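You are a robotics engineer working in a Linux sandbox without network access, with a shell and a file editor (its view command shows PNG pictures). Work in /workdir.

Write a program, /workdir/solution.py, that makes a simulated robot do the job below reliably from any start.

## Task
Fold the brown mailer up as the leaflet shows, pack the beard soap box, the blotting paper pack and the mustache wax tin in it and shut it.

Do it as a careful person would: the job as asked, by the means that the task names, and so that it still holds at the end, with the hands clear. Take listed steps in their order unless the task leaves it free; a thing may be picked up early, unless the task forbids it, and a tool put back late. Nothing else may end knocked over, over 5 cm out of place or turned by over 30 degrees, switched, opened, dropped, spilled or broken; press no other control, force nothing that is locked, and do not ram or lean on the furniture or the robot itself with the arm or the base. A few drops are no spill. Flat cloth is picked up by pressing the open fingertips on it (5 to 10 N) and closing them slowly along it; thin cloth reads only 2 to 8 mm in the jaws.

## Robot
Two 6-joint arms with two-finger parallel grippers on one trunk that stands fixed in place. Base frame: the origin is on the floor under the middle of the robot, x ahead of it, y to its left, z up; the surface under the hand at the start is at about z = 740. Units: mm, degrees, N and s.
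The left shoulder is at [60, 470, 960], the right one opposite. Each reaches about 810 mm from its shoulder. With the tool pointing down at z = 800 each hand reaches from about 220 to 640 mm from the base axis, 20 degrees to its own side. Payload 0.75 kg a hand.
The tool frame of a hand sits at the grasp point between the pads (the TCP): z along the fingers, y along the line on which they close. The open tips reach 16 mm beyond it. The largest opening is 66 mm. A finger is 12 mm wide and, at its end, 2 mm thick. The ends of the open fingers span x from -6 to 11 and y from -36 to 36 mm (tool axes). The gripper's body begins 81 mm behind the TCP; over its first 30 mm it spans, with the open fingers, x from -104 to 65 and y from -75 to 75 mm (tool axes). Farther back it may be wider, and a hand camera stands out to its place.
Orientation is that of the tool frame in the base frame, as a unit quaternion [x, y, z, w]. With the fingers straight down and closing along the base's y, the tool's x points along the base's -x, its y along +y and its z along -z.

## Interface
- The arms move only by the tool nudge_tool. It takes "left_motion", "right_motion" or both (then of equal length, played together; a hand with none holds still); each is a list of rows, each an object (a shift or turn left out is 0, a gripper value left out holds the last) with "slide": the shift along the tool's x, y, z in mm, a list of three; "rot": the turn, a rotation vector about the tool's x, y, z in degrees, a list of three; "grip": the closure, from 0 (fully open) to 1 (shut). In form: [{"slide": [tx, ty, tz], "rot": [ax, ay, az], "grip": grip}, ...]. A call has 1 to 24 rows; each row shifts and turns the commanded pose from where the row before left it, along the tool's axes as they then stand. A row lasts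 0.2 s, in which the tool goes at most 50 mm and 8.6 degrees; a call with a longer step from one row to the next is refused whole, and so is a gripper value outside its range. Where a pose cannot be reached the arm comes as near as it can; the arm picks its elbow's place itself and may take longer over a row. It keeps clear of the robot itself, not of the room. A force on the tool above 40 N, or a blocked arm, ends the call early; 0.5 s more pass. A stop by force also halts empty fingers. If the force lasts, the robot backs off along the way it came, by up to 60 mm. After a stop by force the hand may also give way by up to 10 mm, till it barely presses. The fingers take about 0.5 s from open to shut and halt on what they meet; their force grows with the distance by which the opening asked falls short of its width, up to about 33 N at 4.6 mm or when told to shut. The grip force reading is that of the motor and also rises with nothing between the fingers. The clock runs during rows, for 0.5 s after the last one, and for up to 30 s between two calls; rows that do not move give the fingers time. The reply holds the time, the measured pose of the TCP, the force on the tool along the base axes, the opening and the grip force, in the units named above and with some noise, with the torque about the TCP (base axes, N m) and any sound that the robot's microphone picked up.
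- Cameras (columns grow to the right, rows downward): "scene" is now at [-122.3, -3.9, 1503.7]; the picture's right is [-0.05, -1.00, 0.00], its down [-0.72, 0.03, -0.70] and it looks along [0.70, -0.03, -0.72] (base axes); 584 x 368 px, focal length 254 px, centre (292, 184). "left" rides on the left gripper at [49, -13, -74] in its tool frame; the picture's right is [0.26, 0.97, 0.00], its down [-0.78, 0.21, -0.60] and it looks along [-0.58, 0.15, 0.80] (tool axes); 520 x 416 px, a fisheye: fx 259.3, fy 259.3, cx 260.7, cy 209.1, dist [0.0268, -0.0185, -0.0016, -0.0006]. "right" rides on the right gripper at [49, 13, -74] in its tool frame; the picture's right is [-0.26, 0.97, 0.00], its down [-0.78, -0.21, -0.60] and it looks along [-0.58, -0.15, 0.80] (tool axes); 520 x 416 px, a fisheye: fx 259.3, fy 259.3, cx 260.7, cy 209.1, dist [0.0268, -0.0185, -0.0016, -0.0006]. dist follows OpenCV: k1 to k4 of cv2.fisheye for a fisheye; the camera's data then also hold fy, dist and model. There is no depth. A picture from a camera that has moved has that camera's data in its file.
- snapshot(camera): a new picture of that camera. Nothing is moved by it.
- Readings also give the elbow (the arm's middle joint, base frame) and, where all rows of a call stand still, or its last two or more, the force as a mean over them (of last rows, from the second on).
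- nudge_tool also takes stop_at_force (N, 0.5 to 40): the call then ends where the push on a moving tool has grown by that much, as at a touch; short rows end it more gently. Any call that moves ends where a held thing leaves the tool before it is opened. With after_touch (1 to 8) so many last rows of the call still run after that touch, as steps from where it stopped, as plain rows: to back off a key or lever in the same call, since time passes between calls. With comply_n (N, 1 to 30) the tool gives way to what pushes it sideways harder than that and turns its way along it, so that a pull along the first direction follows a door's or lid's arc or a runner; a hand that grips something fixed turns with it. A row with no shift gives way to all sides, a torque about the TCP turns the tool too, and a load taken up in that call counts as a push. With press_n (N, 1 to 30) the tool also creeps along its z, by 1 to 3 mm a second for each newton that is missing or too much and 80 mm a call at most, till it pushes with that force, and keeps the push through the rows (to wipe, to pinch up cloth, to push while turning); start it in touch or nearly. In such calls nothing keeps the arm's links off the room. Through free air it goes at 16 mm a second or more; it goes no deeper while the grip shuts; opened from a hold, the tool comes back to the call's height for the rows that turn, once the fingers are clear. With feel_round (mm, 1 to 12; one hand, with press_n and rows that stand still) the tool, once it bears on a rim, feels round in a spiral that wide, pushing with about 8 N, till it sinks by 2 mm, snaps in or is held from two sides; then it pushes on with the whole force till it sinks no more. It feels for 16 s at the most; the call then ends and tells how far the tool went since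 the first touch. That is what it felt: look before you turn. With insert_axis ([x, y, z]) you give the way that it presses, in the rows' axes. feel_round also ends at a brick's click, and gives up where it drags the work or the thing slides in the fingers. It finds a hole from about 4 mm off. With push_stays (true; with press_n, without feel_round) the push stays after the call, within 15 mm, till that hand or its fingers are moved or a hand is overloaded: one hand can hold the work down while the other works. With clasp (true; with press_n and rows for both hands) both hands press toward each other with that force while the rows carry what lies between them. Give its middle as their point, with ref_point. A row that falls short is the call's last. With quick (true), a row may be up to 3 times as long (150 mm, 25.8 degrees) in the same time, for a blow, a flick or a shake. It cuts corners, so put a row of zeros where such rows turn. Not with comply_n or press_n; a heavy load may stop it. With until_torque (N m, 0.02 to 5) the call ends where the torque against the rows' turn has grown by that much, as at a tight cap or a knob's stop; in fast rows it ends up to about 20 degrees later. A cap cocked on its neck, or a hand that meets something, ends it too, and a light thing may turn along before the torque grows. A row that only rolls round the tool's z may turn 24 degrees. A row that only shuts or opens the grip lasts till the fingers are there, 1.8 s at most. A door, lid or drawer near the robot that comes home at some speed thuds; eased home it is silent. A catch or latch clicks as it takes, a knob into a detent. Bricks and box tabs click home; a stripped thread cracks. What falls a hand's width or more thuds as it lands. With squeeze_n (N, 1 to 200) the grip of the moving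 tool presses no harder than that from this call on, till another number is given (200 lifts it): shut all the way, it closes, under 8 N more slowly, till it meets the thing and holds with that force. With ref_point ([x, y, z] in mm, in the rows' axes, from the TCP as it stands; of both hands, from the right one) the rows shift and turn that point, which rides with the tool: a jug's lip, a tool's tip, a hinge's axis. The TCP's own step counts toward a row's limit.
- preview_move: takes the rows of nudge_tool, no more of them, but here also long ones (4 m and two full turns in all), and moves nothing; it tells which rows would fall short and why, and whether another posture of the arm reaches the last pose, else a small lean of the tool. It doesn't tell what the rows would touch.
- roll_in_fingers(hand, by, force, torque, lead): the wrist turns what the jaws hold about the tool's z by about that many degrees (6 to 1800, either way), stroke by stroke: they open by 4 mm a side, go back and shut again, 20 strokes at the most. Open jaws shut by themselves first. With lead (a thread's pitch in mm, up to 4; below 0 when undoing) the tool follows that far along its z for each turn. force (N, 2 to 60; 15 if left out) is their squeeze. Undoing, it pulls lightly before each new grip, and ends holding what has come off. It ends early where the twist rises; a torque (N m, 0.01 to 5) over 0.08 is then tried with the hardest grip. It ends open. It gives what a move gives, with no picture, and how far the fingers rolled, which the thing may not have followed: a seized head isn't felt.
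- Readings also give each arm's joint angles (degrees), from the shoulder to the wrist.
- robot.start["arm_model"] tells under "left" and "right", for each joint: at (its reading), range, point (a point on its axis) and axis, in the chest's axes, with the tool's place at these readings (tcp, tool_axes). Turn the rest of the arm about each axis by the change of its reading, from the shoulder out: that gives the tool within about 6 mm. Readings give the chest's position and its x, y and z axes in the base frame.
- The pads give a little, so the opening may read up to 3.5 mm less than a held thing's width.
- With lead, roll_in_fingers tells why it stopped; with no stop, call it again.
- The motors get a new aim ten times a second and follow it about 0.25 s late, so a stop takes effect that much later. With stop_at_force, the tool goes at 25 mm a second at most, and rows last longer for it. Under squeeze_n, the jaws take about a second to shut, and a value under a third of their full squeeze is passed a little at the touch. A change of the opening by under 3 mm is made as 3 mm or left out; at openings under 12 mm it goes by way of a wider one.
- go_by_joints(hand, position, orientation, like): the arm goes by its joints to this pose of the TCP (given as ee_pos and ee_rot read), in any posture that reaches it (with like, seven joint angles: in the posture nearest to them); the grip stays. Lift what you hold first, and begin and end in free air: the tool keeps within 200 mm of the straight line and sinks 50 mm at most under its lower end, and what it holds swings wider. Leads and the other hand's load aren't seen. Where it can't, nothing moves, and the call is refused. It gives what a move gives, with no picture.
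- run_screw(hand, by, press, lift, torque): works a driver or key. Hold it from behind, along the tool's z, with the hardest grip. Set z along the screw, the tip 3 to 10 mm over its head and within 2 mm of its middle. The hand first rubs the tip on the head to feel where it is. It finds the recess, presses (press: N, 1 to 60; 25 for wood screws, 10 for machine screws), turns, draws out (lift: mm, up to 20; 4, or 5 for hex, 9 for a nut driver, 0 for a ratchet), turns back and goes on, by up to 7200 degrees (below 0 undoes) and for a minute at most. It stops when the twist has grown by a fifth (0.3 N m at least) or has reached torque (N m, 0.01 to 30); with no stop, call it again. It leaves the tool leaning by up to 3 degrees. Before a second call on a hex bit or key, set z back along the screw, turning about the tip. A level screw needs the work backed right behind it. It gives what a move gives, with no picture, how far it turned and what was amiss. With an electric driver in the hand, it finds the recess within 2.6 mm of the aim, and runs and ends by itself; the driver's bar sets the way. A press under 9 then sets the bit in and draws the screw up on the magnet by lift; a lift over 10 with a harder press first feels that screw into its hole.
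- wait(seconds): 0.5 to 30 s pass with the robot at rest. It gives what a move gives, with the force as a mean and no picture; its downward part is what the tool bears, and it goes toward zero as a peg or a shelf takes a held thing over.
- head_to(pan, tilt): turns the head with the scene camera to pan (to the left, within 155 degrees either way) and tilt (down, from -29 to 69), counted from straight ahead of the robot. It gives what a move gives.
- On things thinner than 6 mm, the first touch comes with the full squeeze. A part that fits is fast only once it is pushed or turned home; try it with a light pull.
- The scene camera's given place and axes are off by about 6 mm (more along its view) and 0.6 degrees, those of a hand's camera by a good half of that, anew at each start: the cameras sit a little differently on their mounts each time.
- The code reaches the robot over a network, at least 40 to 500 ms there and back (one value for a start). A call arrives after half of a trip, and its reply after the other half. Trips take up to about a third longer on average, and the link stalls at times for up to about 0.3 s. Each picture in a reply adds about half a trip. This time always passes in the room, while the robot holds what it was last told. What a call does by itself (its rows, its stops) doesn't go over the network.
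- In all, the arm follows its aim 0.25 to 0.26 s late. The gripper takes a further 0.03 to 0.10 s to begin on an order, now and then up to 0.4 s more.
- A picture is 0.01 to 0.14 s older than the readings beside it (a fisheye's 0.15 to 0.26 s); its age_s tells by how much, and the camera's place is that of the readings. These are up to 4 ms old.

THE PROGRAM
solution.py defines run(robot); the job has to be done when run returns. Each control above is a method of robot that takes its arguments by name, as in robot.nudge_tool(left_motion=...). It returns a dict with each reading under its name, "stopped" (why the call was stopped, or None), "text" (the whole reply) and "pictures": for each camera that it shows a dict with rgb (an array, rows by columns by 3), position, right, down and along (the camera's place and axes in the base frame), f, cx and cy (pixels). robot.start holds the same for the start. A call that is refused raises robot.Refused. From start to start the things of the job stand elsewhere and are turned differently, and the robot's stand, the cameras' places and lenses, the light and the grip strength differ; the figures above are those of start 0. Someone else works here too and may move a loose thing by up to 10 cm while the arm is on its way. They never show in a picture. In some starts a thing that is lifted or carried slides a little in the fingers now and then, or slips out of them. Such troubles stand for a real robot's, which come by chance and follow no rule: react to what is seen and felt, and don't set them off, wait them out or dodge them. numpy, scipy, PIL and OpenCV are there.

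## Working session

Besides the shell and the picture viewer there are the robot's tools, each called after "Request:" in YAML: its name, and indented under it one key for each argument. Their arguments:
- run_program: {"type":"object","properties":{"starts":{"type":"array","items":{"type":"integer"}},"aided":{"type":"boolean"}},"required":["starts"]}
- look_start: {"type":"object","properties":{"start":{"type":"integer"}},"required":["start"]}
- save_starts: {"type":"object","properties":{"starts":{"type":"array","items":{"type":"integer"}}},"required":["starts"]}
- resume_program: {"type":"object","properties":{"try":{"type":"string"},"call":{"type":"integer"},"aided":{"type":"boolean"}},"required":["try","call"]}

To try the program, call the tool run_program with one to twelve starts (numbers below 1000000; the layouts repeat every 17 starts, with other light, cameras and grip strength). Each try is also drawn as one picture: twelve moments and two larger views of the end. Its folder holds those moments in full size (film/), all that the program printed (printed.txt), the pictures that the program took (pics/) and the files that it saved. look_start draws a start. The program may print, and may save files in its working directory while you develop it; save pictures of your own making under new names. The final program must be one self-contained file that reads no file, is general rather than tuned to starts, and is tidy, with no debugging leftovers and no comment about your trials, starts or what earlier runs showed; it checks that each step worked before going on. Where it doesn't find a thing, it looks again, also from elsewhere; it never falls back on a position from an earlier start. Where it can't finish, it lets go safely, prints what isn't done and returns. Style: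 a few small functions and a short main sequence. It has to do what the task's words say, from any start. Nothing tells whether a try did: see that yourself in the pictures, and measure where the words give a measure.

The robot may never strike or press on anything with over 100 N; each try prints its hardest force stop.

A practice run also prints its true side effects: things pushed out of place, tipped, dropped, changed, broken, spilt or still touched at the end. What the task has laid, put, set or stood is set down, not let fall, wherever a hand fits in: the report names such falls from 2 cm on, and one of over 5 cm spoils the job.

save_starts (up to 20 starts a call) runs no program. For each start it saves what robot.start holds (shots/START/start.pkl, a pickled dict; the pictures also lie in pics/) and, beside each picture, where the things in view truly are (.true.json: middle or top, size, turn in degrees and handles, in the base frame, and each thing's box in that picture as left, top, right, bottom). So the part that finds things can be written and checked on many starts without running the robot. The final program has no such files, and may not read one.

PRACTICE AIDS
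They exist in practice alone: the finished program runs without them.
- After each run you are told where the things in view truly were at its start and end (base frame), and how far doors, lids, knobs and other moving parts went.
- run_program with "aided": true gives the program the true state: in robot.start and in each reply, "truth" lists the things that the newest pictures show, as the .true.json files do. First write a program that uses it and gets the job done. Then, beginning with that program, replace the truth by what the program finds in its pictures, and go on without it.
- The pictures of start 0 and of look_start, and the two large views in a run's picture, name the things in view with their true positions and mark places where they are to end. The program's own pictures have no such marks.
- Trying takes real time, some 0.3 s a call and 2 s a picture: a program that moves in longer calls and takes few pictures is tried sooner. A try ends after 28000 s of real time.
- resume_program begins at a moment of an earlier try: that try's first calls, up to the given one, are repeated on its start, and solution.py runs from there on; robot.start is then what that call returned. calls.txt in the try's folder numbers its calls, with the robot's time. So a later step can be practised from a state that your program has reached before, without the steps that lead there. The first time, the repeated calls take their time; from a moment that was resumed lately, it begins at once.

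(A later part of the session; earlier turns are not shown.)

```bash
cd /workdir; cat src/60_rig.py src/65_hand.py src/70_setup.py src/80_steps.py
```

```text
# ---------------------------------------------------------------- moving the arms

TIP = np.array([3.0, 0.0, 16.2])
OPENING = 66.0
STIFFNESS = np.radians([70.0, 265.0, 220.0, 28.0, 70.0, 10.0])
FRICTION = np.array([0.13, 0.85, 0.48, 0.14, 0.2, 0.22])
SAG = np.array([[0, 0, 0, 0], [-0.28, 2.33, 0.34, -0.17], [0, -0.34, 1.39, 0.25],
                [0, 0, 1.52, 1.38], [0, 0, -1.45, 0.82], [0, 0, 0, 1.04]])


def sag(hand, q):
    """How far its own weight pulls each joint from its aim."""
    points, axes, tool = chain(hand, q)
    masses = [points[2], points[3], tool[:3, 3], apply(tool, (-100, 0, 0))]
    return sum(SAG[:, k] * (np.cross(axes, m - points) @ -UP) / 1000 for k, m in enumerate(masses))


class Way:
    """A waypoint: the tool's true pose, the opening, and the force with which the fingertips push."""

    def __init__(self, tool, gap=0.0, force=(0, 0, 0)):
        self.tool, self.gap, self.force = tool, gap, np.array(force, float)

    def toward(self, other, t):
        rot = self.tool[:3, :3] @ Rotation.from_rotvec(t * rotvec(self.tool[:3, :3].T @ other.tool[:3, :3]), degrees=True).as_matrix()
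        tip = (1 - t) * apply(self.tool, TIP) + t * apply(other.tool, TIP)
        return Way(pose(rot, tip - rot @ TIP), other.gap, (1 - t) * self.force + t * other.force)

    def shifted(self, shift, gap=None, force=(0, 0, 0)):
        return Way(pose(None, shift) @ self.tool, self.gap if gap is None else gap, force)


class Arm:
    """What one arm was last told, and how to make its soft joints go where they should."""

    def __init__(self, hand, belief, reply):
        self.hand, self.belief = hand, belief
        self.read(reply)
        self.restart(self.reading, OPENING)

    def restart(self, command, gap):
        self.command, self.way = command, Way(self.tool(), gap)
        self.aim, self.heading, self.trim = self.q.copy(), np.zeros(6), np.zeros(6)

    def read(self, reply):
        rot = Rotation.from_quat(reply[self.hand + "_ee_rot"]).as_matrix()
        self.reading = pose(rot, reply[self.hand + "_ee_pos"])
        self.q = inverse(self.hand, self.reading)
        self.gap = reply[self.hand + "_finger_gap"]
        self.force = np.array(reply[self.hand + "_ft_force"])

    def tool(self):
        return self.belief.tool(self.hand, self.q)

    def tip(self, finger=0):
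        return apply(self.tool(), TIP + (0, finger * self.gap / 2, 0))

    def rows(self, way):
        """The rows to a waypoint, with the joints' sag, friction and give allowed for."""
        q = self.belief.joints(self.hand, way.tool)
        moved = np.abs(q - self.aim) > 0.04
        self.heading = np.where(moved, np.sign(q - self.aim), self.heading)
        self.aim, self.way = np.where(moved, q, self.aim), way
        push = torques(self.hand, q, TIP, way.force) / STIFFNESS
        command = forward(self.hand, q - sag(self.hand, q) + FRICTION * self.heading + self.trim + push)
        step, self.command = inv(self.command) @ command, command
        return step, float(np.clip(1 - way.gap / OPENING, 0, 1))


def split(step, grip, count):
    """One step as so many rows."""
    spin, rows = rotvec(step[:3, :3]) / count, []
    for k in range(count):
        slide = Rotation.from_rotvec(-k * spin, degrees=True).apply(step[:3, 3] / count)
        rows.append({"slide": slide.tolist(), "rot": spin.tolist(), "grip": grip})
    return rows


class Rig:
    """Both arms, the cameras and what is known of the mailer."""

    def __init__(self, robot):
        self.robot, self.belief = robot, Belief()
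        self.arms = {hand: Arm(hand, self.belief, robot.start) for hand in SIDE}
        self.sounds = ""

    def take(self, reply):
        self.reply = reply
        for arm in self.arms.values():
            arm.read(reply)

    def move(self, paths, step=20.0):
        """Take each hand named through its waypoints, at most `step` mm in a row."""
        rows = {hand: [] for hand in paths}
        for ways in zip(*paths.values()):
            starts = [self.arms[hand].way for hand in paths]
            count = max(self.row_count(a, b, step) for a, b in zip(starts, ways))
            for t in np.arange(1, count + 1) / count:
                steps = [self.arms[hand].rows(a.toward(b, t)) for hand, a, b in zip(paths, starts, ways)]
                parts = 1 + int(max(max(np.linalg.norm(s[:3, 3]) / 48, np.linalg.norm(rotvec(s[:3, :3])) / 8.3) for s, _ in steps))
                for hand, (s, grip) in zip(paths, steps):
                    rows[hand] += split(s, grip, parts)
        total = len(next(iter(rows.values())))
        size = int(np.ceil(total / np.ceil(total / 24)))
        for k in range(0, total, size):
            self.take(self.robot.nudge_tool(**{hand + "_motion": r[k:k + size] for hand, r in rows.items()}))
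            if self.reply["stopped"]:
                for hand in paths:
                    self.arms[hand].restart(self.arms[hand].reading, self.arms[hand].way.gap)
                raise Unfinished(f"a move was stopped: {self.reply['stopped']}")

    @staticmethod
    def row_count(a, b, step):
        shift = np.linalg.norm(apply(a.tool, TIP) - apply(b.tool, TIP))
        spin = np.linalg.norm(rotvec(a.tool[:3, :3].T @ b.tool[:3, :3]))
        return 1 + int(max(shift / step, spin / min(7, 0.6 * step), np.linalg.norm(a.force - b.force) / 3))

    def go(self, hand, *ways, step=20.0):
        self.move({hand: list(ways)}, step)

    def settle(self, hand, tolerance=0.7):
        """Work off what is left between a free hand and its waypoint."""
        arm = self.arms[hand]
        for _ in range(3):
            if np.linalg.norm(arm.tip() - apply(arm.way.tool, TIP)) < tolerance:
                break
            miss = self.belief.joints(hand, arm.way.tool) - arm.q
            arm.trim += np.where(miss * arm.heading > 0, 0.7, 0.4) * miss
            arm.aim = arm.q.copy()
            self.go(hand, arm.way, arm.way)

    def jump(self, hand, tool):
        """A long move in free air, by the joints."""
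        arm = self.arms[hand]
        q = self.belief.joints(hand, tool)
        arm.command = forward(hand, q - sag(hand, q))
        self.take(self.robot.go_by_joints(hand=hand, position=arm.command[:3, 3].tolist(),
                                          orientation=Rotation.from_matrix(arm.command[:3, :3]).as_quat().tolist(),
                                          like=np.insert(q, 2, 0).tolist()))
        arm.restart(arm.command, arm.way.gap)

    def swing(self, hand, way):
        """A move in free air, straight in the joints."""
        start, end = (self.belief.joints(hand, w.tool) for w in (self.arms[hand].way, way))
        self.arms[hand].trim[:] = 0
        count = 1 + int(max(np.abs(end - start) * (2, 2, 2, 1, 1, 1)) / 7)
        self.go(hand, *[Way(self.belief.tool(hand, q), way.gap) for q in np.linspace(start, end, count + 1)[1:]], step=45)

    def feel(self, hand, way, force, direction=-UP, reach=12.0, step=0.7):
        """Creep on from a waypoint until something pushes back with that force."""
        arm = self.arms[hand]
        self.go(hand, way.shifted(-2 * direction), way, step=3)
        idle = min(-arm.force @ direction, 4.0)
        for depth in np.arange(step, reach, step):
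            self.go(hand, way.shifted(depth * direction))
            if -arm.force @ direction - idle > force:
                return
        raise Unfinished("a fingertip met nothing where it should have")

    def press(self, hand, force):
        """Bear down with a hand that touches, until it reads about that force."""
        arm = self.arms[hand]
        for _ in range(5):
            if arm.force[2] > force - 1.5:
                break
            self.go(hand, arm.way.shifted(0 * UP, force=arm.way.force - 0.5 * (force - arm.force[2]) * UP))

    def pause(self, seconds):
        self.take(self.robot.wait(seconds=seconds))

    def picture(self, camera):
        return Picture(self.robot.snapshot(camera=camera)["pictures"][camera])

    def look(self, camera, reaches=(12, 7, 4, 3)):
        self.seen = self.picture(camera)
        return self.belief.update(camera, self.seen, reaches)


def attitude(heading, lean=0.0, toward=0.0):
    """The tool pointing down with the camera's side toward `heading`, its wrist then leant toward an azimuth."""
    return turn(rz(toward) @ (0, 1, 0), lean) @ rz(heading + 180) @ ry(180)


def at(rot, point, gap=0.0, finger=0, force=(0, 0, 0)):
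    """The waypoint with the middle between the fingertips (or one of them: +1, -1) at a point."""
    return Way(pose(rot, np.asarray(point, float) - rot @ (TIP + (0, finger * gap / 2, 0))), gap, force)


class Hand:
    """An arm at work on the mailer. Places are given as for the left hand, in the mailer's frame."""

    def __init__(self, rig, name):
        self.rig, self.name, self.arm, self.side = rig, name, rig.arms[name], SIDE[name]
        self.mirror = np.array([1, self.side, 1])

    def way(self, point, stance, gap=0.0, finger=0, force=(0, 0, 0)):
        box, (heading, lean, toward) = self.rig.belief.box(), stance
        rot = box[:3, :3] @ attitude(heading * self.side, lean, toward * self.side)
        return at(rot, apply(box, point * self.mirror), gap, finger * self.side, self.along(force))

    def along(self, vector):
        return self.rig.belief.box()[:3, :3] @ (vector * self.mirror)

    def tip(self, finger=0):
        return apply(inv(self.rig.belief.box()), self.arm.tip(finger * self.side)) * self.mirror

    def go(self, *ways, step=12.0):
        self.rig.go(self.name, *ways, step=step)

    def swing(self, way):
        self.rig.swing(self.name, way)

    def shift(self, vector, gap=None, step=20.0):
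        self.go(self.arm.way.shifted(self.along(vector), gap), step=step)

    def home(self):
        self.swing(home(self.name))

    def hold(self, point, stance, force=10.0, above=(0, 0, 60)):
        """Press a place of the flat card on the table with the shut fingertips."""
        point = np.array([*point, 7.0])
        self.swing(self.way(point + above, stance))
        self.go(self.way(point + 4 * UP, stance), step=20)
        self.rig.feel(self.name, self.way(point, stance), 2.0)
        self.rig.press(self.name, force)


def spot(panel, point, angles):
    """Where a point of a panel, given in the flat blank, lies at these hinge angles."""
    return apply(fold(angles)[panel], point)


# ---------------------------------------------------------------- finding the mailer

def home(hand):
    return at(attitude(180), (350, 330 * SIDE[hand], 1000), OPENING)


def calibrate(rig):
    belief = rig.belief
    for hand in SIDE:
        rig.jump(hand, home(hand).tool)
        x, cov, share = fit_fingers(rig.picture(hand), hand, rig.arms[hand].gap)
        belief.reset(belief.CAMERA[hand], x, cov)
    rig.take(rig.robot.head_to(pan=0, tilt=55))
    scene = rig.picture("scene")
    x, y, heading = find_blank(scene, scene.pose)
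    belief.x[belief.BOX] = x, y, 0, 0, 0, heading
    print(belief.update("scene", scene, (7, 4, 3, 2)))
    centre = belief.box()[:3, 3]
    for hand, s in SIDE.items():
        for heading, lean, toward, shift in ((180, 20, 90, (0, 40, 130)), (90, 35, 90, (10, 120, 90)), (150, 25, 30, (60, 20, 110))):
            way = at(attitude(heading * s, lean, toward * s), centre + np.multiply(shift, (1, s, 1)), OPENING)
            rig.go(hand, way, way, step=40)
            print(hand, rig.look(hand, (28, 20, 12, 7, 4, 3)))
        rig.go(hand, home(hand), step=40)


# ---------------------------------------------------------------- folding

NEAR, BENCH = (290, 0), (378, 0)


def drag(rig, hands, centre):
    """Slide the mailer to a place and square it, a fingertip on each flat side wall."""
    for hand in hands:
        hand.hold((-10, 125), (180, 30, 90), 9)
    start, paths = rig.belief.box(), {hand.name: [] for hand in hands}
    for x in np.linspace(rig.belief.x[Belief.BOX], [*centre, 0, 0, 0, 0], 6)[1:]:
        rig.belief.x[Belief.BOX] = x
        for hand in hands:
            tip = apply(hand.arm.way.tool, TIP)
            shift = apply(rig.belief.box() @ inv(start), tip) - tip
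            paths[hand.name].append(hand.arm.way.shifted(shift, force=hand.arm.way.force + 4 * unit(shift) - 2 * UP))
    rig.move(paths, step=6)
    mark(rig, f'drag{centre[0]}')
    rig.belief.loosen(6, 2)
    rig.move({hand.name: [hand.arm.way.shifted(0 * UP), hand.arm.way.shifted(60 * UP)] for hand in hands})


def pry(hand, holder, panel, edge, inward, heading, angles, push):
    """Lift a flat panel by the friction of one upright finger's pad against its cut edge."""
    rig, edge, inward = hand.rig, np.array([*edge, 0.0]), unit([*inward, 0])
    outward = np.degrees(np.arctan2(-inward[1], -inward[0]))
    finger = np.sign(wrap(heading - outward))

    def way(point, force=(0, 0, 0), tilt=0):
        return hand.way(point, (heading, 6 - tilt, outward), OPENING, finger, force)

    outside = edge - 4.5 * inward
    hand.swing(way(outside + 60 * UP))
    hand.go(way(outside + 25 * UP))
    rig.belief.loosen(3, 1)
    rig.look(hand.name)
    hand.go(way(outside + 9 * UP))
    rig.feel(hand.name, way(outside + 4 * UP), 2.0)
    level = (hand.tip(finger)[2] + 0.6) * UP
    hand.go(way(edge + level), way(edge + level, 2 * inward), step=2)
    resting = holder.arm.way
    braced = resting.shifted(0 * UP, force=resting.force - hand.along(0.55 * push * inward))
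    rig.move({hand.name: [way(edge + level, push * inward)], holder.name: [braced]})
    arc = []
    for t in (0.08, 0.16, 0.25, 0.35, 0.5, 0.65, 0.8, 1):
        part = {name: t * angle for name, angle in angles.items()}
        radial = fold(part)[panel][:3, :3] @ inward
        arc.append(way(spot(panel, edge, part) + level, push * radial, min(0.75 * sum(part.values()), 36)))
    for a in arc:
        hand.go(a, step=2)
        say(now(rig, *angles, panel, 'lid'), hand.tip(finger), hand.arm.force, holder.arm.force)
    rig.pause(4)
    mark(rig, 'pry ' + panel)
    rig.move({hand.name: [hand.arm.way.shifted(hand.along(-3 * radial))], holder.name: [resting]}, step=5)
    hand.shift((0, 60, 25))
    rig.belief.loosen(4, 1.5)


def behind_lid(hand, back):
    point = spot("tuck", (243, 62, -10), {"back": back, "lid": min(12, back / 2)})
    return hand.way(point, (np.interp(back, (40, 130), (90, 160)), np.interp(back, (10, 30), (50, 80)), 90))


def lift_lid(rig, left, right):
    right.hold((-30, -5), (-90, 35, 90), 15)
    pry(left, right, "left wing", (218, 99), (-0.94, -0.34), 110, {"back": 38, "lid": 13}, 9)
    rig.belief.expect({"back": 18, "lid": 3}, 6)
    survey(rig, "left")
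    mark(rig, 'pried')
    left.shift((10, 60, 0))
    left.swing(left.way((243, 130, 40), (90, 50, 90)))
    left.go(left.way((243, 100, 12), (90, 50, 90)), left.way((243, 62, 12), (90, 50, 90)))
    left.go(*[behind_lid(left, a) for a in (15, 30, 45, 60, 72, 82)])
    rig.pause(3)
    mark(rig, 'lifted')
    left.go(*[behind_lid(left, a) for a in (65, 50, 35)])
    left.shift((0, 100, 0))
    left.shift((-150, 20, 0))
    right.shift((0, 40, 60))
    rig.belief.expect({"back": 45, "lid": 3}, 6)
    rig.belief.loosen(4, 2)
    survey(rig)
    mark(rig, 'released')


def crease_back(rig, left, right):
    right.hold((-15, 138), (180, 45, 90), 12)
    left.shift((0, 60, 0))
    left.swing(behind_lid(left, 40).shifted(left.along((0, 100, 0))))
    left.go(*[behind_lid(left, a) for a in (40, 55, 70, 85, 100, 115, 130, 140, 148)])
    rig.pause(6)
    mark(rig, 'over')
    left.go(*[behind_lid(left, a) for a in (130, 115, 100, 85, 70)])
    left.shift((0, 100, 0))
    rig.belief.expect({"back": 87, "lid": 3}, 6)
    rig.belief.loosen(6, 3)
    survey(rig)
    mark(rig, 'back')
```

```bash
cd /workdir; cat src/40_vision.py src/50_belief.py; cat dev/rec.py dev/build.py dev/e12.py /tmp/d.py
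```

```text
# ---------------------------------------------------------------- pictures

class Picture:
    """A camera picture with its lens model."""

    def __init__(self, data):
        axes = np.array([data["right"], data["down"], data["along"]]).T
        self.pose = pose(Rotation.from_matrix(axes).as_matrix(), data["position"])
        self.focal = np.array([data["f"], data.get("fy", data["f"])])
        self.centre = np.array([data["cx"], data["cy"]])
        self.dist = data.get("dist") if data.get("model") == "fisheye" else None
        self.rgb = cv2.GaussianBlur(data["rgb"].astype(np.float32), (0, 0), 0.6)
        soft = cv2.GaussianBlur(self.rgb, (0, 0), 0.8) + 4
        self.warmth = np.log(soft[..., 0] / soft[..., 2])
        self.light = soft.max(2)
        self.white = np.percentile(self.light, 90)
        self.dark = self.light < 0.36 * self.white

    def bent(self, angle):
        return angle * np.polyval([*self.dist[::-1], 1], angle * angle)

    def project(self, points):
        """Pixels of points given in the camera's frame."""
        if self.dist is None:
            scale = 1 / np.maximum(points[..., 2], 1e-3)
        else:
            r = np.hypot(points[..., 0], points[..., 1]) + 1e-9
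            scale = self.bent(np.minimum(np.arctan2(r, points[..., 2]), 1.5)) / r
        return self.centre + self.focal * points[..., :2] * scale[..., None]

    def rays(self, pixels):
        xy = (np.asarray(pixels, float) - self.centre) / self.focal
        if self.dist is None:
            return unit(np.concatenate([xy, np.ones_like(xy[..., :1])], -1))
        r = np.linalg.norm(xy, axis=-1, keepdims=True) + 1e-9
        angle = np.minimum(r, 1.4)
        for _ in range(5):
            angle = np.minimum(angle + r - self.bent(angle), 1.5)
        return np.concatenate([xy / r * np.sin(angle), np.cos(angle)], -1)

    def inside(self, pixels, margin=4):
        size = np.array(self.dark.shape[::-1])
        return np.all((pixels > margin) & (pixels < size - 1 - margin), -1)


def sample(image, pixels):
    return map_coordinates(image, [pixels[..., 1], pixels[..., 0]], order=1, mode="nearest", output=np.float32)


def profiles(image, pixels, normals, offsets, spread=1.0):
    """The image along each normal, averaged over three parallel lines."""
    line = pixels[:, None] + normals[:, None] * offsets[None, :, None]
    along = (normals[:, ::-1] * (1, -1))[:, None] * spread
    return sum(sample(image, line + k * along) for k in (-1, 0, 1)) / 3


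def best_peak(score, offsets, reach):
    """The offset and height of each row's best local maximum, nearer ones preferred."""
    peak = np.zeros_like(score, bool)
    peak[:, 1:-1] = (score[:, 1:-1] >= score[:, :-2]) & (score[:, 1:-1] > score[:, 2:])
    peak &= np.abs(offsets) <= reach
    k = np.argmax(np.where(peak, score * (1 - 0.5 * (offsets / reach) ** 2), -1), 1).clip(1, len(offsets) - 2)
    rows = np.arange(len(score))
    a, b, c = score[rows, k - 1], score[rows, k], score[rows, k + 1]
    shift = np.clip(0.5 * (c - a) / np.maximum(2 * b - a - c, 1e-9), -0.5, 0.5)
    return offsets[k] + shift * (offsets[1] - offsets[0]), np.where(peak[rows, k], b, 0)


def visible_edges(picture, camera, angles):
    """The edge samples that the camera (its pose in the mailer's frame) should see."""
    poses = fold(angles)
    to_camera = np.array([inv(camera) @ poses[n] for n in NAMES])[EDGE_PANEL]
    rot, shift = to_camera[:, :3, :3], to_camera[:, :3, 3]

    def pixels(points):
        return picture.project(np.einsum("nij,nj->ni", rot, points) + shift)

    eye = -np.einsum("nji,nj->ni", rot, shift) - EDGE_POINT
    face = np.sign(eye[:, 2:]) * UP * CARD / 2
    cut_seen = (np.sum(eye * EDGE_OUT, 1) > 0) & ~EDGE_CREASE
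    points = EDGE_POINT + np.where(cut_seen[:, None], -face, face)
    at = pixels(points)
    tangent = unit(pixels(points + np.cross(UP, EDGE_OUT)) - at)
    normals = tangent[:, ::-1] * (1, -1)
    inner = pixels(EDGE_POINT + face - 2 * EDGE_OUT)
    normals *= np.sign(np.sum(normals * (at - inner), 1))[:, None]
    own, beyond, farther = (cast(poses, camera[:3, 3], picture.rays(p) @ camera[:3, :3].T)
                            for p in (inner, at + 1.5 * normals, at + 4 * normals))
    slant = np.abs(unit(eye)[:, 2])
    seen = picture.inside(at) & (own == EDGE_PANEL) & (slant > 0.12)
    flat = np.array([abs(angles.get(n, 0)) < 12 and "top" not in n and "inner" not in n for n in NAMES])
    crease = seen & EDGE_CREASE & flat[EDGE_PANEL] & (eye[:, 2] > 0) & (slant > 0.3)
    rim = seen & ~EDGE_CREASE & (beyond == 255) & ((farther == 255) | (EDGE_PANEL == 0))
    keep = crease | rim
    width = np.linalg.norm(pixels(points + 4 * EDGE_OUT) - at, axis=1)
    return dict(panel=EDGE_PANEL[keep], point=points[keep], at=at[keep], normal=normals[keep],
                crease=crease[keep], width=width[keep])


def match_edges(picture, edges, reach):
    """Where the picture shows each edge sample: its offset along the normal, and a weight."""
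    at, normals, crease = edges["at"], edges["normal"], edges["crease"]
    offsets = np.arange(-reach - 1, reach + 1.1, 0.5)

    def line(image, shift, spread=1.0):
        return profiles(image, at + normals * np.reshape(shift, (-1, 1)), normals, offsets, spread)

    blue, green = picture.rgb[..., 2], picture.rgb[..., 1]
    inner, outer = line(picture.warmth, -3.5), line(picture.warmth, 2.0)
    clear = (line(picture.light, -4) > 0.3 * picture.white) & (line(picture.light, 2.5) > 0.36 * picture.white)
    step = (line(blue, 0.75) - line(blue, -0.75)) / picture.white * (inner - outer > 0.12) * clear
    width = np.clip(edges["width"], 2, 12)
    left, middle, right = line(green, -width, 3), (line(green, -width / 4, 3) + line(green, width / 4, 3)) / 2, line(green, width, 3)
    ridge = ((np.minimum(left, right) + (left + right) / 2) / 2 - middle) / (middle + 1)
    ridge *= (middle > 0.33 * picture.white) & (np.abs(left - right) < 0.15 * middle) & (ridge < 0.25)
    found, height = best_peak(np.where(crease[:, None], ridge, step), offsets, reach)
    weight = np.where(crease, (height > 0.03) * np.minimum(1.0, 3 / width), height > 0.04)
    return found, weight


def fit_mailer(picture, predict, mean, cov, reaches=(20, 12, 7, 4, 3)):
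    """Fit the unknowns x of predict(x) -> (camera pose, hinge angles) to the mailer's edges.

    Returns x, its covariance, the edge samples and which of them agree."""
    x, prior = np.array(mean, float), np.linalg.inv(cov)
    for reach in reaches:
        edges = visible_edges(picture, *predict(x))
        found, weight = match_edges(picture, edges, reach)

        def offsets(x):
            camera, angles = predict(x)
            poses = fold(angles)
            t = np.array([inv(camera) @ poses[n] for n in NAMES])[edges["panel"]]
            at = picture.project(np.einsum("nij,nj->ni", t[:, :3, :3], edges["point"]) + t[:, :3, 3])
            return np.sum((at - edges["at"]) * edges["normal"], 1)

        start, dx = offsets(x), np.zeros(len(x))
        slope = np.array([(offsets(x + d) - start) / 0.01 for d in np.eye(len(x)) * 0.01]).T
        for scale in np.geomspace(reach, max(reach / 5, 0.8), 6):
            miss = found - slope @ dx
            w = (weight / (1 + (miss / scale) ** 2)) ** 2 / max(2.0, scale) ** 2
            information = slope.T @ (slope * w[:, None]) + prior
            dx = np.linalg.solve(information, slope.T @ (w * found) - prior @ (x - mean))
        x = x + dx
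    edges["miss"] = found - slope @ dx
    edges["agree"] = (weight > 0) & (np.abs(edges["miss"]) < 1.5)
    edges["hidden"] = sample(picture.dark.astype(np.float32), edges["at"] + 2 * edges["normal"]) > 0
    return x, np.linalg.inv(information), edges


# ---------------------------------------------------------------- calibration and tracking

# Corners of a finger's outline: tool x, distance outward from its gripping face, tool z.
FINGER_CORNERS = np.array([[-10.92, 2.57, -10.4], [-1.52, 0.01, 16.12], [7.59, 0.14, 16.39],
                           [8.1, 1.84, 16.78], [13.12, 12.31, -7.87]])
MOUNT_SPREAD = np.array([2.5, 2.5, 3.5, 0.3, 0.3, 0.3])


def camera_mount(hand):
    s = SIDE[hand]
    axes = np.array([[0.256 * s, 0.9667, 0], [-0.7756, 0.2055 * s, -0.5969], [-0.577, 0.1528 * s, 0.8023]]).T
    return pose(Rotation.from_matrix(axes).as_matrix(), [48.55, -13.0 * s, -73.8])


def fit_fingers(picture, hand, gap):
    """How a hand's camera really sits on its mount, from the outline of the open fingers."""
    points, tangents = [], []
    for sign in (1, -1):
        corners = (FINGER_CORNERS + (0, gap / 2, 0)) * (1, sign, 1)
        for a, b in corners[[(0, 1), (1, 2), (3, 4)]]:
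            points += list(np.linspace(0.85 * a + 0.15 * b, 0.15 * a + 0.85 * b, 8))
            tangents += [unit(b - a) * sign] * 8

    def pixels(x, shift=0):
        return picture.project(apply(inv(camera_mount(hand) @ small_pose(x)), np.array(points) + shift))

    x, prior, red = np.zeros(6), np.diag(MOUNT_SPREAD ** -2), picture.rgb[..., 0]
    for reach in (26, 16, 10, 5, 3, 2):
        at, offsets = pixels(x), np.arange(-reach - 1, reach + 1.1, 0.5)
        normals = unit(pixels(x, tangents) - at)[:, ::-1] * (1, -1)
        step = profiles(red, at + 0.75 * normals, normals, offsets) - profiles(red, at - 0.75 * normals, normals, offsets)
        step *= profiles(picture.light, at - 3 * normals, normals, offsets) < 0.4 * picture.white
        found, height = best_peak(step / picture.white, offsets, reach)
        slope = np.array([np.sum((pixels(x + d) - at) * normals, 1) / 0.01 for d in np.eye(6) * 0.01]).T
        dx = np.zeros(6)
        for scale in np.geomspace(reach, max(reach / 4, 0.6), 5):
            w = (height > 0.06) / (1 + ((found - slope @ dx) / scale) ** 2) / max(1.0, scale) ** 2
            information = slope.T @ (slope * w[:, None]) + prior
            dx = np.linalg.solve(information, slope.T @ (w * found) - prior @ x)
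        x = x + dx
    return x, np.linalg.inv(information), np.mean((height > 0.06) & (np.abs(found) < 1))


class Belief:
    """A Kalman estimate of the arms' and cameras' errors and of the mailer's pose and hinge angles."""

    JOINTS = {"left": slice(0, 6), "right": slice(6, 12)}
    BASE = {"left": slice(12, 18), "right": slice(18, 24)}
    CAMERA = {"left": slice(24, 30), "right": slice(30, 36), "scene": slice(36, 42)}
    JITTER, BOX = slice(42, 48), slice(48, 54)
    HINGE = {name: 54 + k for k, name in enumerate(HINGES)}

    def __init__(self):
        self.x = np.zeros(54 + len(HINGES))
        self.cov = np.diag(np.concatenate([
            [1.0, 0.5, 0.6, 2.5, 1.2, 2.5] * 2, [3, 3, 1.5, 0.3, 0.3, 0.05] * 2, MOUNT_SPREAD, MOUNT_SPREAD,
            [5, 5, 8, 0.6, 0.6, 0.6], [1] * 6, [20, 20, 0.05, 0.02, 0.02, 4], [0.05] * len(HINGES)]) ** 2)

    def reset(self, part, mean, spread):
        """Forget what was known of a part of the state."""
        index = np.atleast_1d(np.arange(len(self.x))[part])
        self.cov[index, :] = self.cov[:, index] = 0
        self.cov[np.ix_(index, index)] = spread if np.ndim(spread) == 2 else np.diag(np.ones(len(index)) * np.square(spread))
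        self.x[part] = mean

    def loosen(self, shift, degrees):
        """The mailer may have slid and turned by about so much."""
        self.cov[self.BOX, self.BOX] += np.diag(np.square([shift, shift, 0, 0, 0, degrees]))

    def expect(self, angles, spread):
        for name, angle in angles.items():
            self.reset(self.HINGE[name], angle, spread)

    def angles(self, x=None):
        x = self.x if x is None else x
        return {name: x[k] for name, k in self.HINGE.items()}

    def box(self, x=None):
        b = (self.x if x is None else x)[self.BOX]
        return pose(rz(b[5]) @ rx(b[3]) @ ry(b[4]), b[:3] + (TABLE + CARD / 2) * UP)

    def base(self, hand, x):
        return pose(None, shoulder(hand)) @ small_pose(x[self.BASE[hand]]) @ pose(None, -shoulder(hand))

    def tool(self, hand, q, x=None):
        """Where the tool truly is at these joint readings."""
        x = self.x if x is None else x
        return self.base(hand, x) @ forward(hand, q + x[self.JOINTS[hand]])

    def joints(self, hand, tool):
        """The joint readings at which the tool truly is there."""
        return inverse(hand, inv(self.base(hand, self.x)) @ tool) - self.x[self.JOINTS[hand]]

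    def camera_model(self, name, picture):
        """The camera's true pose as a function of the state."""
        if name == "scene":
            return lambda x: picture.pose @ small_pose(x[self.CAMERA[name]])
        mount = camera_mount(name)
        q = inverse(name, picture.pose @ inv(mount))
        return lambda x: self.tool(name, q, x) @ small_pose(x[self.JITTER]) @ mount @ small_pose(x[self.CAMERA[name]])

    def camera(self, name, picture):
        return self.camera_model(name, picture)(self.x)

    def update(self, name, picture, reaches):
        """Take in a picture of the mailer. Returns the share of the expected edges that it shows."""
        self.reset(self.JITTER, 0, [0.5, 0.5, 0.4, 0.12, 0.12, 0.12])
        camera = self.camera_model(name, picture)
        x, cov, edges = fit_mailer(picture, lambda x: (inv(self.box(x)) @ camera(x), self.angles(x)),
                                   self.x, self.cov, reaches)
        share = edges["agree"].sum() / ((~edges["hidden"]).sum() + 10)
        self.edges = edges
        if share > 0.45:
            self.x, self.cov = x, (cov + cov.T) / 2
        return share


def table_view(picture, camera, xs, ys, z=TABLE):
    """The pixels at which a grid of places at height z is seen."""
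    grid = np.stack(np.meshgrid(xs, ys, [z], indexing="ij"), -1)[:, :, 0]
    return picture.project(apply(inv(camera), grid))


def find_blank(picture, camera):
    """The flat blank's x, y and heading, by matching its outline with the brown patch on the table."""
    cell = 4.0
    xs, ys = np.arange(-200, 900, cell), np.arange(-700, 700, cell)
    pixels = table_view(picture, camera, xs, ys)
    warmth = sample(picture.warmth, pixels)
    usable = picture.inside(pixels) & (sample(picture.light, pixels) > 0.4 * picture.white)
    usable &= ((xs > 200) & (xs < 700))[:, None]
    brown = np.abs(warmth - np.percentile(warmth[usable], 40) - 0.45) < 0.24
    evidence = np.where(usable, np.where(brown, 1, -1), 0).astype(np.float32)
    span = np.arange(-80, 81) * cell
    grid = np.stack(np.meshgrid(span, span, [0], indexing="ij"), -1)[:, :, 0]
    best = (-np.inf,)
    for heading in range(-70, 71, 2):
        shape = (panel_at(grid @ rz(heading)) != 255).astype(np.float32)
        score = cv2.matchTemplate(evidence, shape, cv2.TM_CCORR) / shape.sum()
        i, j = np.unravel_index(score.argmax(), score.shape)
        best = max(best, (score[i, j], xs[i + 80], ys[j + 80], heading))
    return best[1:] if best[0] > 0.35 else None


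import pickle as _pk, traceback as _tb
np.set_printoptions(precision=1,suppress=True,linewidth=170)
class Rec:
    def __init__(s,robot):
        s._r=robot; s.start=robot.start; s.Refused=robot.Refused; s.log=[]; s.n=0; s.truth={}; s._add('start',{},robot.start)
    def _add(s,m,kw,r):
        d={k:v for k,v in r.items() if k not in('pictures',)}
        d['pictures']={}
        for c,p in r.get('pictures',{}).items():
            d['pictures'][c]={k:v for k,v in p.items() if k!='rgb'}
            d['pictures'][c]['png']=cv2.imencode('.png',p['rgb'])[1].tobytes()
        s.log.append((m,kw,d)); s.last=r
    def note(s,tag,**kw): s.log.append(('note',dict(tag=tag,call=s.n,**kw),{}))
    def __getattr__(s,m):
        f=getattr(s._r,m)
        def g(**kw):
            r=f(**kw); s.n+=1; s._add(m,kw,r)
            for l in r.get('text','').split('\n'):
                if 'click' in l or 'thud' in l or 'sound' in l or 'crack' in l: say('SOUND',l[:120])
            return r
        return g
REC=[None]
def note(tag,**kw): REC[0].note(tag,**kw)
_upd=Belief.update
def _update(s,name,picture,*a,**k):
    x0,c0=s.x.copy(),s.cov.copy(); r=_upd(s,name,picture,*a,**k); note('fit',name=name,x0=x0,cov0=c0,x=s.x.copy(),share=r,args=a,edges=s.edges); return r
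Belief.update=_update
_mv=Rig.move
def _move(s,paths,*a,**k):
    try: _mv(s,paths,*a,**k)
    finally:
        for h in paths:
            A=s.arms[h]; note('moved',h=h,want=A.way.tool,tool=A.tool(),q=A.q.copy(),qd=s.belief.joints(h,A.way.tool),qc=inverse(h,A.command),heading=A.heading.copy(),trim=A.trim.copy(),force=A.way.force,ft=s.reply[h+'_ft_force'],box=s.belief.box())
Rig.move=_move
def say(*a): note('say',text=' '.join(str(x) for x in a))
def short(n): return n[13:].replace('lid wing','wing').replace('wall top','top').replace(' wall','').replace(' flap','')
def truth(rig,cam='scene',tag=''):
    R=REC[0]; T=[]
    for c in cam.split():
        t=rig.robot.snapshot(camera=c).get('truth') or []; T+=t.get('things',t) if isinstance(t,dict) else t
    d={short(t['name']):t['now'] for t in T if 'now' in t}; b=[(*t['centre'],wrap(t['yaw']+90),t['tilt']) for t in T if t['name']=='brown mailer'][:1]
    bel=rig.belief.angles(); sh=lambda k:k.replace('left ','L').replace('right ','R').replace(' ear','E')
    note('state',label=tag,angles={**bel,**d},box=pose(rz(b[0][3]),np.add(b[0][:3],(0,0,.4))) if b else rig.belief.box(),**{h:(a.tool(),a.gap) for h,a in rig.arms.items()})
    say('T',tag,' '.join(f'{sh(k)} {d[k]:.0f}'+(f'({bel[k]:.0f})' if abs(bel[k]-d[k])>2.5 and SHOW_BELIEF else '') for k in HINGES if k in d and (abs(d[k])>1.5 or SHOW_BELIEF and abs(bel[k])>3)),'| box',*[f'{v:.0f}' for v in (b[0] if b else ())],'bel',rig.belief.x[Belief.BOX][[0,1,5]],'F',*[np.round(a.force).astype(int) for a in rig.arms.values()]); return d
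SHOW_BELIEF=False
def mark(rig,label,cam='scene'):
    truth(rig,cam,label); checkpoint(rig,label)
def where(rig,h,finger=0,tag=''):
    A=rig.arms[h]; B=inv(rig.belief.box())
    say(tag,h,'tip',apply(B,A.tip(finger)),'want',apply(B@A.way.tool,TIP+(0,finger*A.way.gap/2,0)),'gap',A.gap,'F',rig.reply[h+'_ft_force'],[l for l in rig.reply['text'].split('\n') if 'sound' in l or 'hear' in l])
def checkpoint(rig,name):
    import base64
    st=dict(x=rig.belief.x,cov=rig.belief.cov,arms={h:{k:(v.__dict__ if k=='way' else v) for k,v in a.__dict__.items() if k!='belief'} for h,a in rig.arms.items()},extra={k:v for k,v in rig.__dict__.items() if k not in('robot','belief','arms','reply','seen')})
    note('checkpoint',name=name,state=_pk.dumps(st))
def restore(rig):
    st=_pk.loads(STATE); rig.belief.x,rig.belief.cov=st['x'],st['cov']; rig.__dict__.update(st['extra']); rig.reply=rig.robot.start
    for h,d in st['arms'].items():
        w=d.pop('way'); rig.arms[h].__dict__.update(d); rig.arms[h].way=Way(w['tool'],w['gap'],w['force'])
def run(robot):
    REC[0]=r=Rec(robot)
    try: main(r)
    except Exception: _tb.print_exc(); say('ERR',_tb.format_exc()[-500:])
    finally: _pk.dump(r.log,open('log.pkl','wb'))
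def now(rig,*names):
    t=rig.robot.last.get('truth') or []; d={short(x['name']):x['now'] for x in t if 'now' in x}; return [d.get(n) for n in names]
def survey(rig,*cams):
    """stand-in: hinge angles from the truth, the pose from the pictures"""
    names=('scene',*cams); P=[]; d={}
    for c in names:
        r=rig.robot.snapshot(camera=c); P.append(Picture(r['pictures'][c])); d.update({short(t['name']):t['now'] for t in r['truth'] if 'now' in t})
        b=[t for t in r['truth'] if t['name']=='brown mailer']
        if b: box=b[0]
    note('survey',angles=dict(d),prior=rig.belief.angles(),box=box,x=rig.belief.x.copy(),cov=rig.belief.cov.copy(),names=names)
    rig.belief.expect(d,0.3)
    if np.hypot(*(rig.belief.x[Belief.BOX][:2]-box['centre'][:2]))>8: rig.belief.x[Belief.BOX][:2]=box['centre'][:2]; rig.belief.x[53]=wrap(box['yaw']+90); say('JUMPED')
    say('shares',*[round(rig.belief.update(c,p,(7,4,3,2) if c=='scene' else (12,7,4,3)),2) for c,p in zip(names,P)])
"""build.py exp.py [run start checkpoint]: make solution.py for an experiment; prints what resume_program needs"""
import sys,glob,pickle
s=''.join(open(f).read() for f in sorted(glob.glob('/workdir/src/[0-8]*.py')))
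s+=open('/workdir/dev/rec.py').read()+'\n'+open(sys.argv[1]).read()
if len(sys.argv)>2:
    d=glob.glob(f'/workdir/runs/{int(sys.argv[2]):03d}_start{sys.argv[3]}')[0]
    L=pickle.load(open(d+'/log.pkl','rb')); c=[kw for m,kw,r in L if m=='note' and kw['tag']=='checkpoint' and kw['name']==sys.argv[4]][-1]
    total=sum(m not in('note','start') for m,_,_ in L); lines=open(d+'/calls.txt').read().strip().split('\n'); last=int(lines[-1].split()[0])
    s+=f'\nSTATE={c["state"]!r}\nRESUME={sys.argv[4]!r}\n'; print('resume',d,'call',c['call']+last-total)
else: s+='\nSTATE=None\nRESUME=None\n'
compile(s,'solution.py','exec'); open('/workdir/solution.py','w').write(s)
def steps(rig,left,right):
    right.hold((15, -15), (180, 45, 90), 15)
    pry(left,right,'front',(-119.4,55),(1,0),-90,{'front':65},13); mark(rig,'front'); rig.belief.expect({'front':34},5)
    left.shift((0,30,80)); right.shift((0,20,50)); right.hold((-15, -40), (180, 40, 90), 15)
    pry(left,right,'left back ear',(116.6,106),(-1,0),90,{'back':65},13); mark(rig,'back')
def main(robot):
    rig=Rig(robot); restore(rig); left,right=Hand(rig,'left'),Hand(rig,'right'); steps(rig,left,right)
exec(open('/workdir/dev/dry.py').read()); exec(open(sys.argv[1]).read())
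rig=Dry((378,0,0),eval(sys.argv[2]) if len(sys.argv)>2 else {}); left,right=Hand(rig,'left'),Hand(rig,'right')
steps(rig,left,right)
rig.report(5)
if len(sys.argv)>3: rig.show(eval(sys.argv[3]),eval(sys.argv[4]) if len(sys.argv)>4 else ((200,30),(90,10)))
```

```bash
cd /workdir; cat dev/dry.py dev/lib.py dev/show.py dev/view.py dev/moves.py; ls runs; ls runs/023* 
```

```text
"""Dry run: a fake robot that follows the waypoints, with clearances to the card, table, platform and other hand."""
exec(open('/workdir/dev/lib.py').read())
from scipy.spatial import ConvexHull,cKDTree
from scipy.ndimage import distance_transform_edt as edt
def bx(x,y,z): return np.array([(a,b,c) for a in x for b in y for c in z],float)
FING=np.array([(x,y,16.5) for x in(-1.5,7.5) for y in(0,2)]+[(-25,y,-43) for y in(0,25)]+[(19,0,-30),(19,21,-30),(27,1,-50),(27,25,-50)]+[(x,y,-72) for x in(-19,19) for y in(6.5,25)],float)
def hulls(hand,gap):
    s=SIDE[hand]
    return {'f+':FING+(0,gap/2,0),'f-':(FING+(0,gap/2,0))*(1,-1,1),'rail':bx((-17,17),(-74,74),(-72,-97)),'d405':bx((-112,-65),(-35,35),(-97,-137)),
      'motor':bx((-65,12),(-20,20),(-97,-135)),'eye':bx((43,67),(-13*s-12,-13*s+12),(-70,-94)),'stalk':bx((17,45),(-13*s-6,-13*s+6),(-80,-97)),'wrist':bx((-35,35),(-35,35),(-135,-230))}
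def surf(V,d):
    H=ConvexHull(V); out=[]
    for t in V[H.simplices]:
        n=int(max(np.linalg.norm(t-np.roll(t,1,0),axis=1))/d)+1
        out+=[t[0]+(t[1]-t[0])*i/n+(t[2]-t[0])*j/n for i in range(n+1) for j in range(n+1-i)]
    out=np.array(out); _,k=np.unique(np.round(out/d*1.3),axis=0,return_index=True); return np.vstack([out[k],V])
_C={}
def cloud(hand,gap):
    key=(hand,round(gap))
    if key not in _C:
        d={}
        for n,V in hulls(hand,round(gap)).items():
            p=surf(V,2.5 if n[0]=='f' else 5)
            if n[0]=='f': d['tip'+n[1]]=p[p[:,2]>6]; d[n]=p[p[:,2]<=6]
            else: d[n]=p
        _C[key]=(list(d),np.vstack(list(d.values())),np.concatenate([[k]*len(p) for k,p in enumerate(d.values())]))
    return _C[key]
def _sd(n):
    m=np.zeros((1000,1200),np.uint8); cv2.fillPoly(m,[np.round((np.array(PANELS[n][3])+(300,250))*16).astype(np.int32)],1,shift=3); return (edt(m==0)/2).astype(np.float32)
SD={n:_sd(n) for n in NAMES}
def panel_dist(n,T,P):
    p=apply(inv(T),P); c=np.round((p[:,:2]+(300,250))*2).astype(int); cc=np.clip(c,0,(1199,999))
    return np.hypot(SD[n][cc[:,1],cc[:,0]]+np.abs(c-cc).sum(1)/2,np.maximum(np.abs(p[:,2])-CARD/2,0))
def clearances(state,hand):
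    """{(part, thing): distance}"""
    tool,gap=state[hand]; names,P,lab=cloud(hand,gap); P=apply(tool,P); out={}
    def add(thing,d):
        if d.min()<14:
            for k in np.unique(lab[d<14]): out[names[k],thing]=d[lab==k].min()
    poses=fold(state['angles'])
    for n in NAMES:
        T=state['box']@poses[n]
        if n!='floor' and abs(T[2,2]-1)<1e-4 and abs(T[2,3]-741.4)<.5: continue
        add(n,panel_dist(n,T,P))
    add('table',P[:,2]-TABLE); add('platform',np.hypot(np.maximum(P[:,0]-175,0),np.maximum(np.abs(P[:,2]-825)-9,0)))
    t2,g2=state[OTHER[hand]]
    if np.linalg.norm(t2[:3,3]-tool[:3,3])<420:
        d=cKDTree(apply(t2,cloud(OTHER[hand],g2)[1][::3])).query(P,distance_upper_bound=45)[0]; add('other+25',d-25)
    return out
def draw(state,az=200,el=30,size=(400,330),scale=0.85,centre=(0,0,70)):
    R=ry(el)@rz(-az); B=inv(state['box']); faces=[]
    poses=fold(state['angles'])
    for n in NAMES:
        o=np.array(PANELS[n][3],float); T=poses[n]; faces.append((apply(T,np.c_[o,0*o[:,0]]),np.array([205,160,105]),T[:3,2],-500 if abs(T[2,2]-1)<1e-3 and abs(T[2,3])<.5 else 0))
    for h in SIDE:
        tool,gap=state[h]
        for V in hulls(h,gap).values():
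            V=apply(B@tool,V); H=ConvexHull(V)
            for t,e in zip(V[H.simplices],H.equations):
                if (R@e[:3])[0]>0: faces.append((t,np.array([90,110,170] if h=='left' else [90,160,110]),e[:3],0))
    im=np.full((size[1],size[0],3),250,np.uint8); zb=np.full(im.shape[:2],-1e9); yy,xx=np.mgrid[:size[1],:size[0]]
    for V,col,n,bias in faces:
        p=(V-centre)@R.T; q=np.c_[size[0]/2+p[:,1]*scale,size[1]/2-p[:,2]*scale]; nn=R@n
        if abs(nn[0])<1e-3: nn[0]=1e-3
        m=np.zeros(im.shape[:2],np.uint8); pts=[np.round(q*4).astype(np.int32)]; cv2.fillPoly(m,pts,1,shift=2)
        if len(V)>3: cv2.polylines(m,pts,True,2,1,shift=2)
        w=np.nonzero(m); dep=np.clip(p[0,0]-(nn[1]*(xx[w]-q[0,0])-nn[2]*(yy[w]-q[0,1]))/scale/nn[0],p[:,0].min(),p[:,0].max()); ok=dep>zb[w]
        w=(w[0][ok],w[1][ok]); zb[w]=dep[ok]; im[w]=(col*(0.65+0.35*abs(n@unit([-.3,.5,.8]))))[None]*np.where(m[w]==2,.5,1)[:,None]
    return im
class Dry(Rig):
    def __init__(s,box=(300,0,0),angles={}):
        s.belief=Belief(); s.belief.x[s.belief.BOX]=box[0],box[1],0,0,0,box[2]; s.belief.expect(angles,1); s.states=[]; s.label=''
        s.arms={h:Arm(h,s.belief,s._reply({k:home(k) for k in SIDE})) for h in SIDE}
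    def _reply(s,ways):
        r={}
        for h,w in ways.items(): r.update({h+'_ee_rot':Rotation.from_matrix(w.tool[:3,:3]).as_quat(),h+'_ee_pos':w.tool[:3,3],h+'_finger_gap':w.gap,h+'_ft_force':[0,0,0]})
        return r
    def move(s,paths,step=20):
        for ways in zip(*paths.values()):
            starts=[s.arms[h].way for h in paths]; n=max(s.row_count(a,b,8) for a,b in zip(starts,ways)); a0=s.belief.angles(); a1=dict(a0)
            for w in ways: a1.update(getattr(w,'angles',{}))
            for t in np.arange(1,n+1)/n:
                for h,a,b in zip(paths,starts,ways): s.arms[h].way=a.toward(b,t)
                s.states.append(dict(label=s.label,moving=list(paths),end=t==1,box=s.belief.box(),angles={k:a0[k]+(a1[k]-a0[k])*t for k in a0},**{h:(s.arms[h].way.tool,s.arms[h].way.gap) for h in SIDE}))
            s.belief.expect(a1,1)
        s.take(s._reply({h:s.arms[h].way for h in SIDE}))
    def settle(s,*a,**k): pass
    def press(s,*a,**k): pass
    def pause(s,t): pass
    def look(s,*a,**k): return 1
    def feel(s,hand,way,force,direction=-UP,*a,**k):
        s.go(hand,way); return way
    def report(s,limit=8,only=None):
        for label in dict.fromkeys(st['label'] for st in s.states):
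            if only and not any(label.startswith(o) for o in only): continue
            worst={}; Q={h:[] for h in SIDE}
            for i,st in enumerate(s.states):
                if st['label']!=label: continue
                for h in SIDE:
                    q=inverse(h,st[h][0]); w=np.linalg.norm(apply(st[h][0],(0,0,-HAND))-shoulder(h))
                    if h in st['moving']: Q[h].append([w,*q])
                    for (part,thing),d in clearances(st,h).items():
                        k=(h[0]+':'+part,thing)
                        if d<limit and d<worst.get(k,(99,))[0]-.01: worst[k]=(d,i)
            ids=[i for i,st in enumerate(s.states) if st['label']==label]
            txt=f'{label} [{ids[0]}-{ids[-1]}]'
            for h,q in Q.items():
                if q: q=np.array(q); txt+=f' {h[0]}: reach {q[:,0].max():.0f} roll {q[:,4].min():.0f}..{q[:,4].max():.0f} bend {q[:,5].min():.0f}..{q[:,5].max():.0f} twist {q[:,6].min():.0f}..{q[:,6].max():.0f}'+(' ELBOW' if q[:,3].max()>172 else '')
            print(txt); w=[f'{k[0]}/{k[1].replace("left ","L").replace("right ","R")} {d:.0f}@{i}' for k,(d,i) in worst.items() if not(k[1] in('table','floor') and d>-1.5 and ('tip' in k[0] or d>2 and ':f' in k[0]))]
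            if w: print('    ',', '.join(w))
    def show(s,ids,views=((200,30),),cols=4,**k): sheet([draw(s.states[i],a,e,**k) for a,e in views for i in ids],cols=cols,labels=list(ids)*len(views))
_last=[None]; _spot=spot; _way=Hand.way
def spot(panel,point,angles): _last[0]=angles; return _spot(panel,point,angles)
def _way2(s,*a,**k):
    w=_way(s,*a,**k)
    if _last[0] is not None: w.angles={n.replace('left',s.name):v for n,v in _last[0].items()}; _last[0]=None
    return w
Hand.way=_way2
def mark(rig,label,**k): rig.label=label
def say(*a): pass
def survey(*a,**k): pass
def now(*a): return []
import glob,pickle,json,sys,os
for _f in sorted(glob.glob('/workdir/src/[0-8]*.py')): exec(compile(open(_f).read(),_f,'exec'))
sys.path.insert(0,'/workdir/dev')
from lib0 import sheet,load,pics
def overlay(p,edges=None,camera=None,angles=None,s=2):
    im=cv2.resize(p['rgb'],None,fx=s,fy=s,interpolation=cv2.INTER_CUBIC)
    if camera is not None:
        P=Picture(p); poses=fold(angles)
        for n in NAMES:
            o=np.array(PANELS[n][3],float); o=np.vstack([np.linspace(a,b,8) for a,b in zip(o,np.roll(o,-1,0))])
            c=apply(inv(camera)@poses[n],np.c_[o,np.zeros(len(o))]); q=(P.project(c)+.5)*s-.5
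            if c[:,2].min()>5: cv2.polylines(im,[(q*4).astype(np.int32)],True,(0,120,255),1,cv2.LINE_AA,2)
    if edges is not None:
        for a,g,h in zip(edges['at'],edges['agree'],edges['hidden']):
            cv2.circle(im,tuple((((a+.5)*s-.5)*4).astype(int)),5,(0,255,0) if g else (120,120,120) if h else (255,0,0),-1,cv2.LINE_AA,2)
    return im
TRUE=np.load('/workdir/dev/true_poses.npy')
def mpose(x,y,yaw): return pose(rz(yaw),[x,y,TABLE+CARD/2])
def true_pose(st): x,y,a=TRUE[st%17]; return mpose(x,y,a+90)
def rpose(r,h): return pose(Rotation.from_quat(r[h+'_ee_rot']).as_matrix(),r[h+'_ee_pos'])
def plot(series,path='/tmp/a.png',cols=3,size=(420,300)):
    """series: list of (title,[(x,y),...])"""
    ims=[]
    for title,cs in series:
        im=np.full((size[1],size[0],3),255,np.uint8); X=np.concatenate([c[0] for c in cs]); Y=np.concatenate([c[1] for c in cs])
        x0,x1,y0,y1=X.min(),X.max()+1e-9,Y.min(),Y.max()+1e-9
        f=lambda x,y:(int(45+(x-x0)/(x1-x0)*(size[0]-60)),int(size[1]-25-(y-y0)/(y1-y0)*(size[1]-55)))
        for t in np.linspace(0,1,5):
            x,y=x0+t*(x1-x0),y0+t*(y1-y0); cv2.line(im,f(x,y0),f(x,y1),(225,225,225)); cv2.line(im,f(x0,y),f(x1,y),(225,225,225))
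            cv2.putText(im,f'{x:.3g}',(f(x,y0)[0]-15,size[1]-8),0,.35,(0,0,0)); cv2.putText(im,f'{y:.3g}',(2,f(x0,y)[1]),0,.35,(0,0,0))
        for (x,y),col in zip(cs,[(0,0,200),(200,0,0),(0,150,0),(200,120,0),(150,0,150),(0,150,150)]*3):
            pts=[f(a,b) for a,b in zip(x,y)]; cv2.polylines(im,[np.array(pts)],False,col,1,cv2.LINE_AA)
            for p in pts: cv2.circle(im,p,2,col,-1)
        ims.append(im)
    sheet(ims,path,cols,labels=[s[0] for s in series])
import sys,glob,pickle
d=sorted(glob.glob('/workdir/runs/*'))[-1] if len(sys.argv)<2 else glob.glob(f'/workdir/runs/{int(sys.argv[1]):03d}_start{sys.argv[2] if len(sys.argv)>2 else "*"}')[0]
print(d); n=0
for m,kw,r in pickle.load(open(d+'/log.pkl','rb')):
    if m=='snapshot': n+=1
    if m=='note' and kw['tag']=='say': print(f'[{n-1}]',kw['text'])
"""view.py run start labels(comma) [az,el;az,el] [scale] [centre]: render true states; label@cam shows the snapshot"""
exec(open('/workdir/dev/dry.py').read())
L=load(int(sys.argv[1]),sys.argv[2]); labels=sys.argv[3].split(',')
views=[tuple(map(float,v.split(','))) for v in (sys.argv[4] if len(sys.argv)>4 else '200,30').split(';')]
scale=float(sys.argv[5]) if len(sys.argv)>5 else .85; centre=eval(sys.argv[6]) if len(sys.argv)>6 else (0,0,70)
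S={}; last={}
for m,kw,r in L:
    if m=='snapshot': last.update(r['pictures'])
    if m=='note' and kw['tag']=='state': S[kw['label']]=dict(kw,pics=dict(last))
ims=[];lab=[]
for l in labels:
    if '@' in l:
        l,c=l.split('@'); p=S[l]['pics'][c]
        if c=='scene':
            P=Picture(p); u,v=P.project(apply(inv(P.pose)@S[l]['box'],(0,0,50))).astype(int); u=np.clip(u,80,504); v=np.clip(v,66,302); ims.append(cv2.resize(p['rgb'][v-66:v+66,u-80:u+80],(400,330),interpolation=cv2.INTER_CUBIC))
        else: ims.append(cv2.resize(p['rgb'],(412,330),interpolation=cv2.INTER_AREA))
        lab.append(l)
    else:
        for a,e in views: ims.append(draw(S[l],a,e,scale=scale,centre=centre)); lab.append(l)
sheet(ims,cols=min(4,len(ims)) if len(ims)!=6 else 3,labels=lab)
"""moves.py run start hand from_label to_label [finger]"""
exec(open('/workdir/dev/lib.py').read())
L=load(int(sys.argv[1]),sys.argv[2]); h=sys.argv[3]; on=sys.argv[4]=='-'; f=int(sys.argv[6]) if len(sys.argv)>6 else 0; gap=0
for m,kw,r in L:
    if h+'_finger_gap' in r: gap=r[h+'_finger_gap']
    if m!='note': continue
    if kw['tag']=='state':
        if kw['label']==sys.argv[5]: break
        on=on or kw['label']==sys.argv[4]
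        if on: print('--',kw['label'])
    if on and kw['tag']=='moved' and kw['h']==h:
        B=inv(kw['box']); P=TIP+(0,f*gap/2,0); print(kw['call'],'want',apply(B@kw['want'],P).round(1),'is',apply(B@kw['tool'],P).round(1),'cmdF',kw['force'].round(0),'F',kw['ft'],'gap',gap)
002_start9
003_start0
004_start0
005_start0
005_start1
005_start15
006_start15
007_start15
008_start15
009_start15
010_start15
011_start15
012_start15
013_start15
014_start15
015_start15
016_start15
017_start15
018_start15
019_start15
020_start15
021_start15
022_start15
023_start15
calls.txt
film
film.png
log.pkl
pics
printed.txt
solution.py
```

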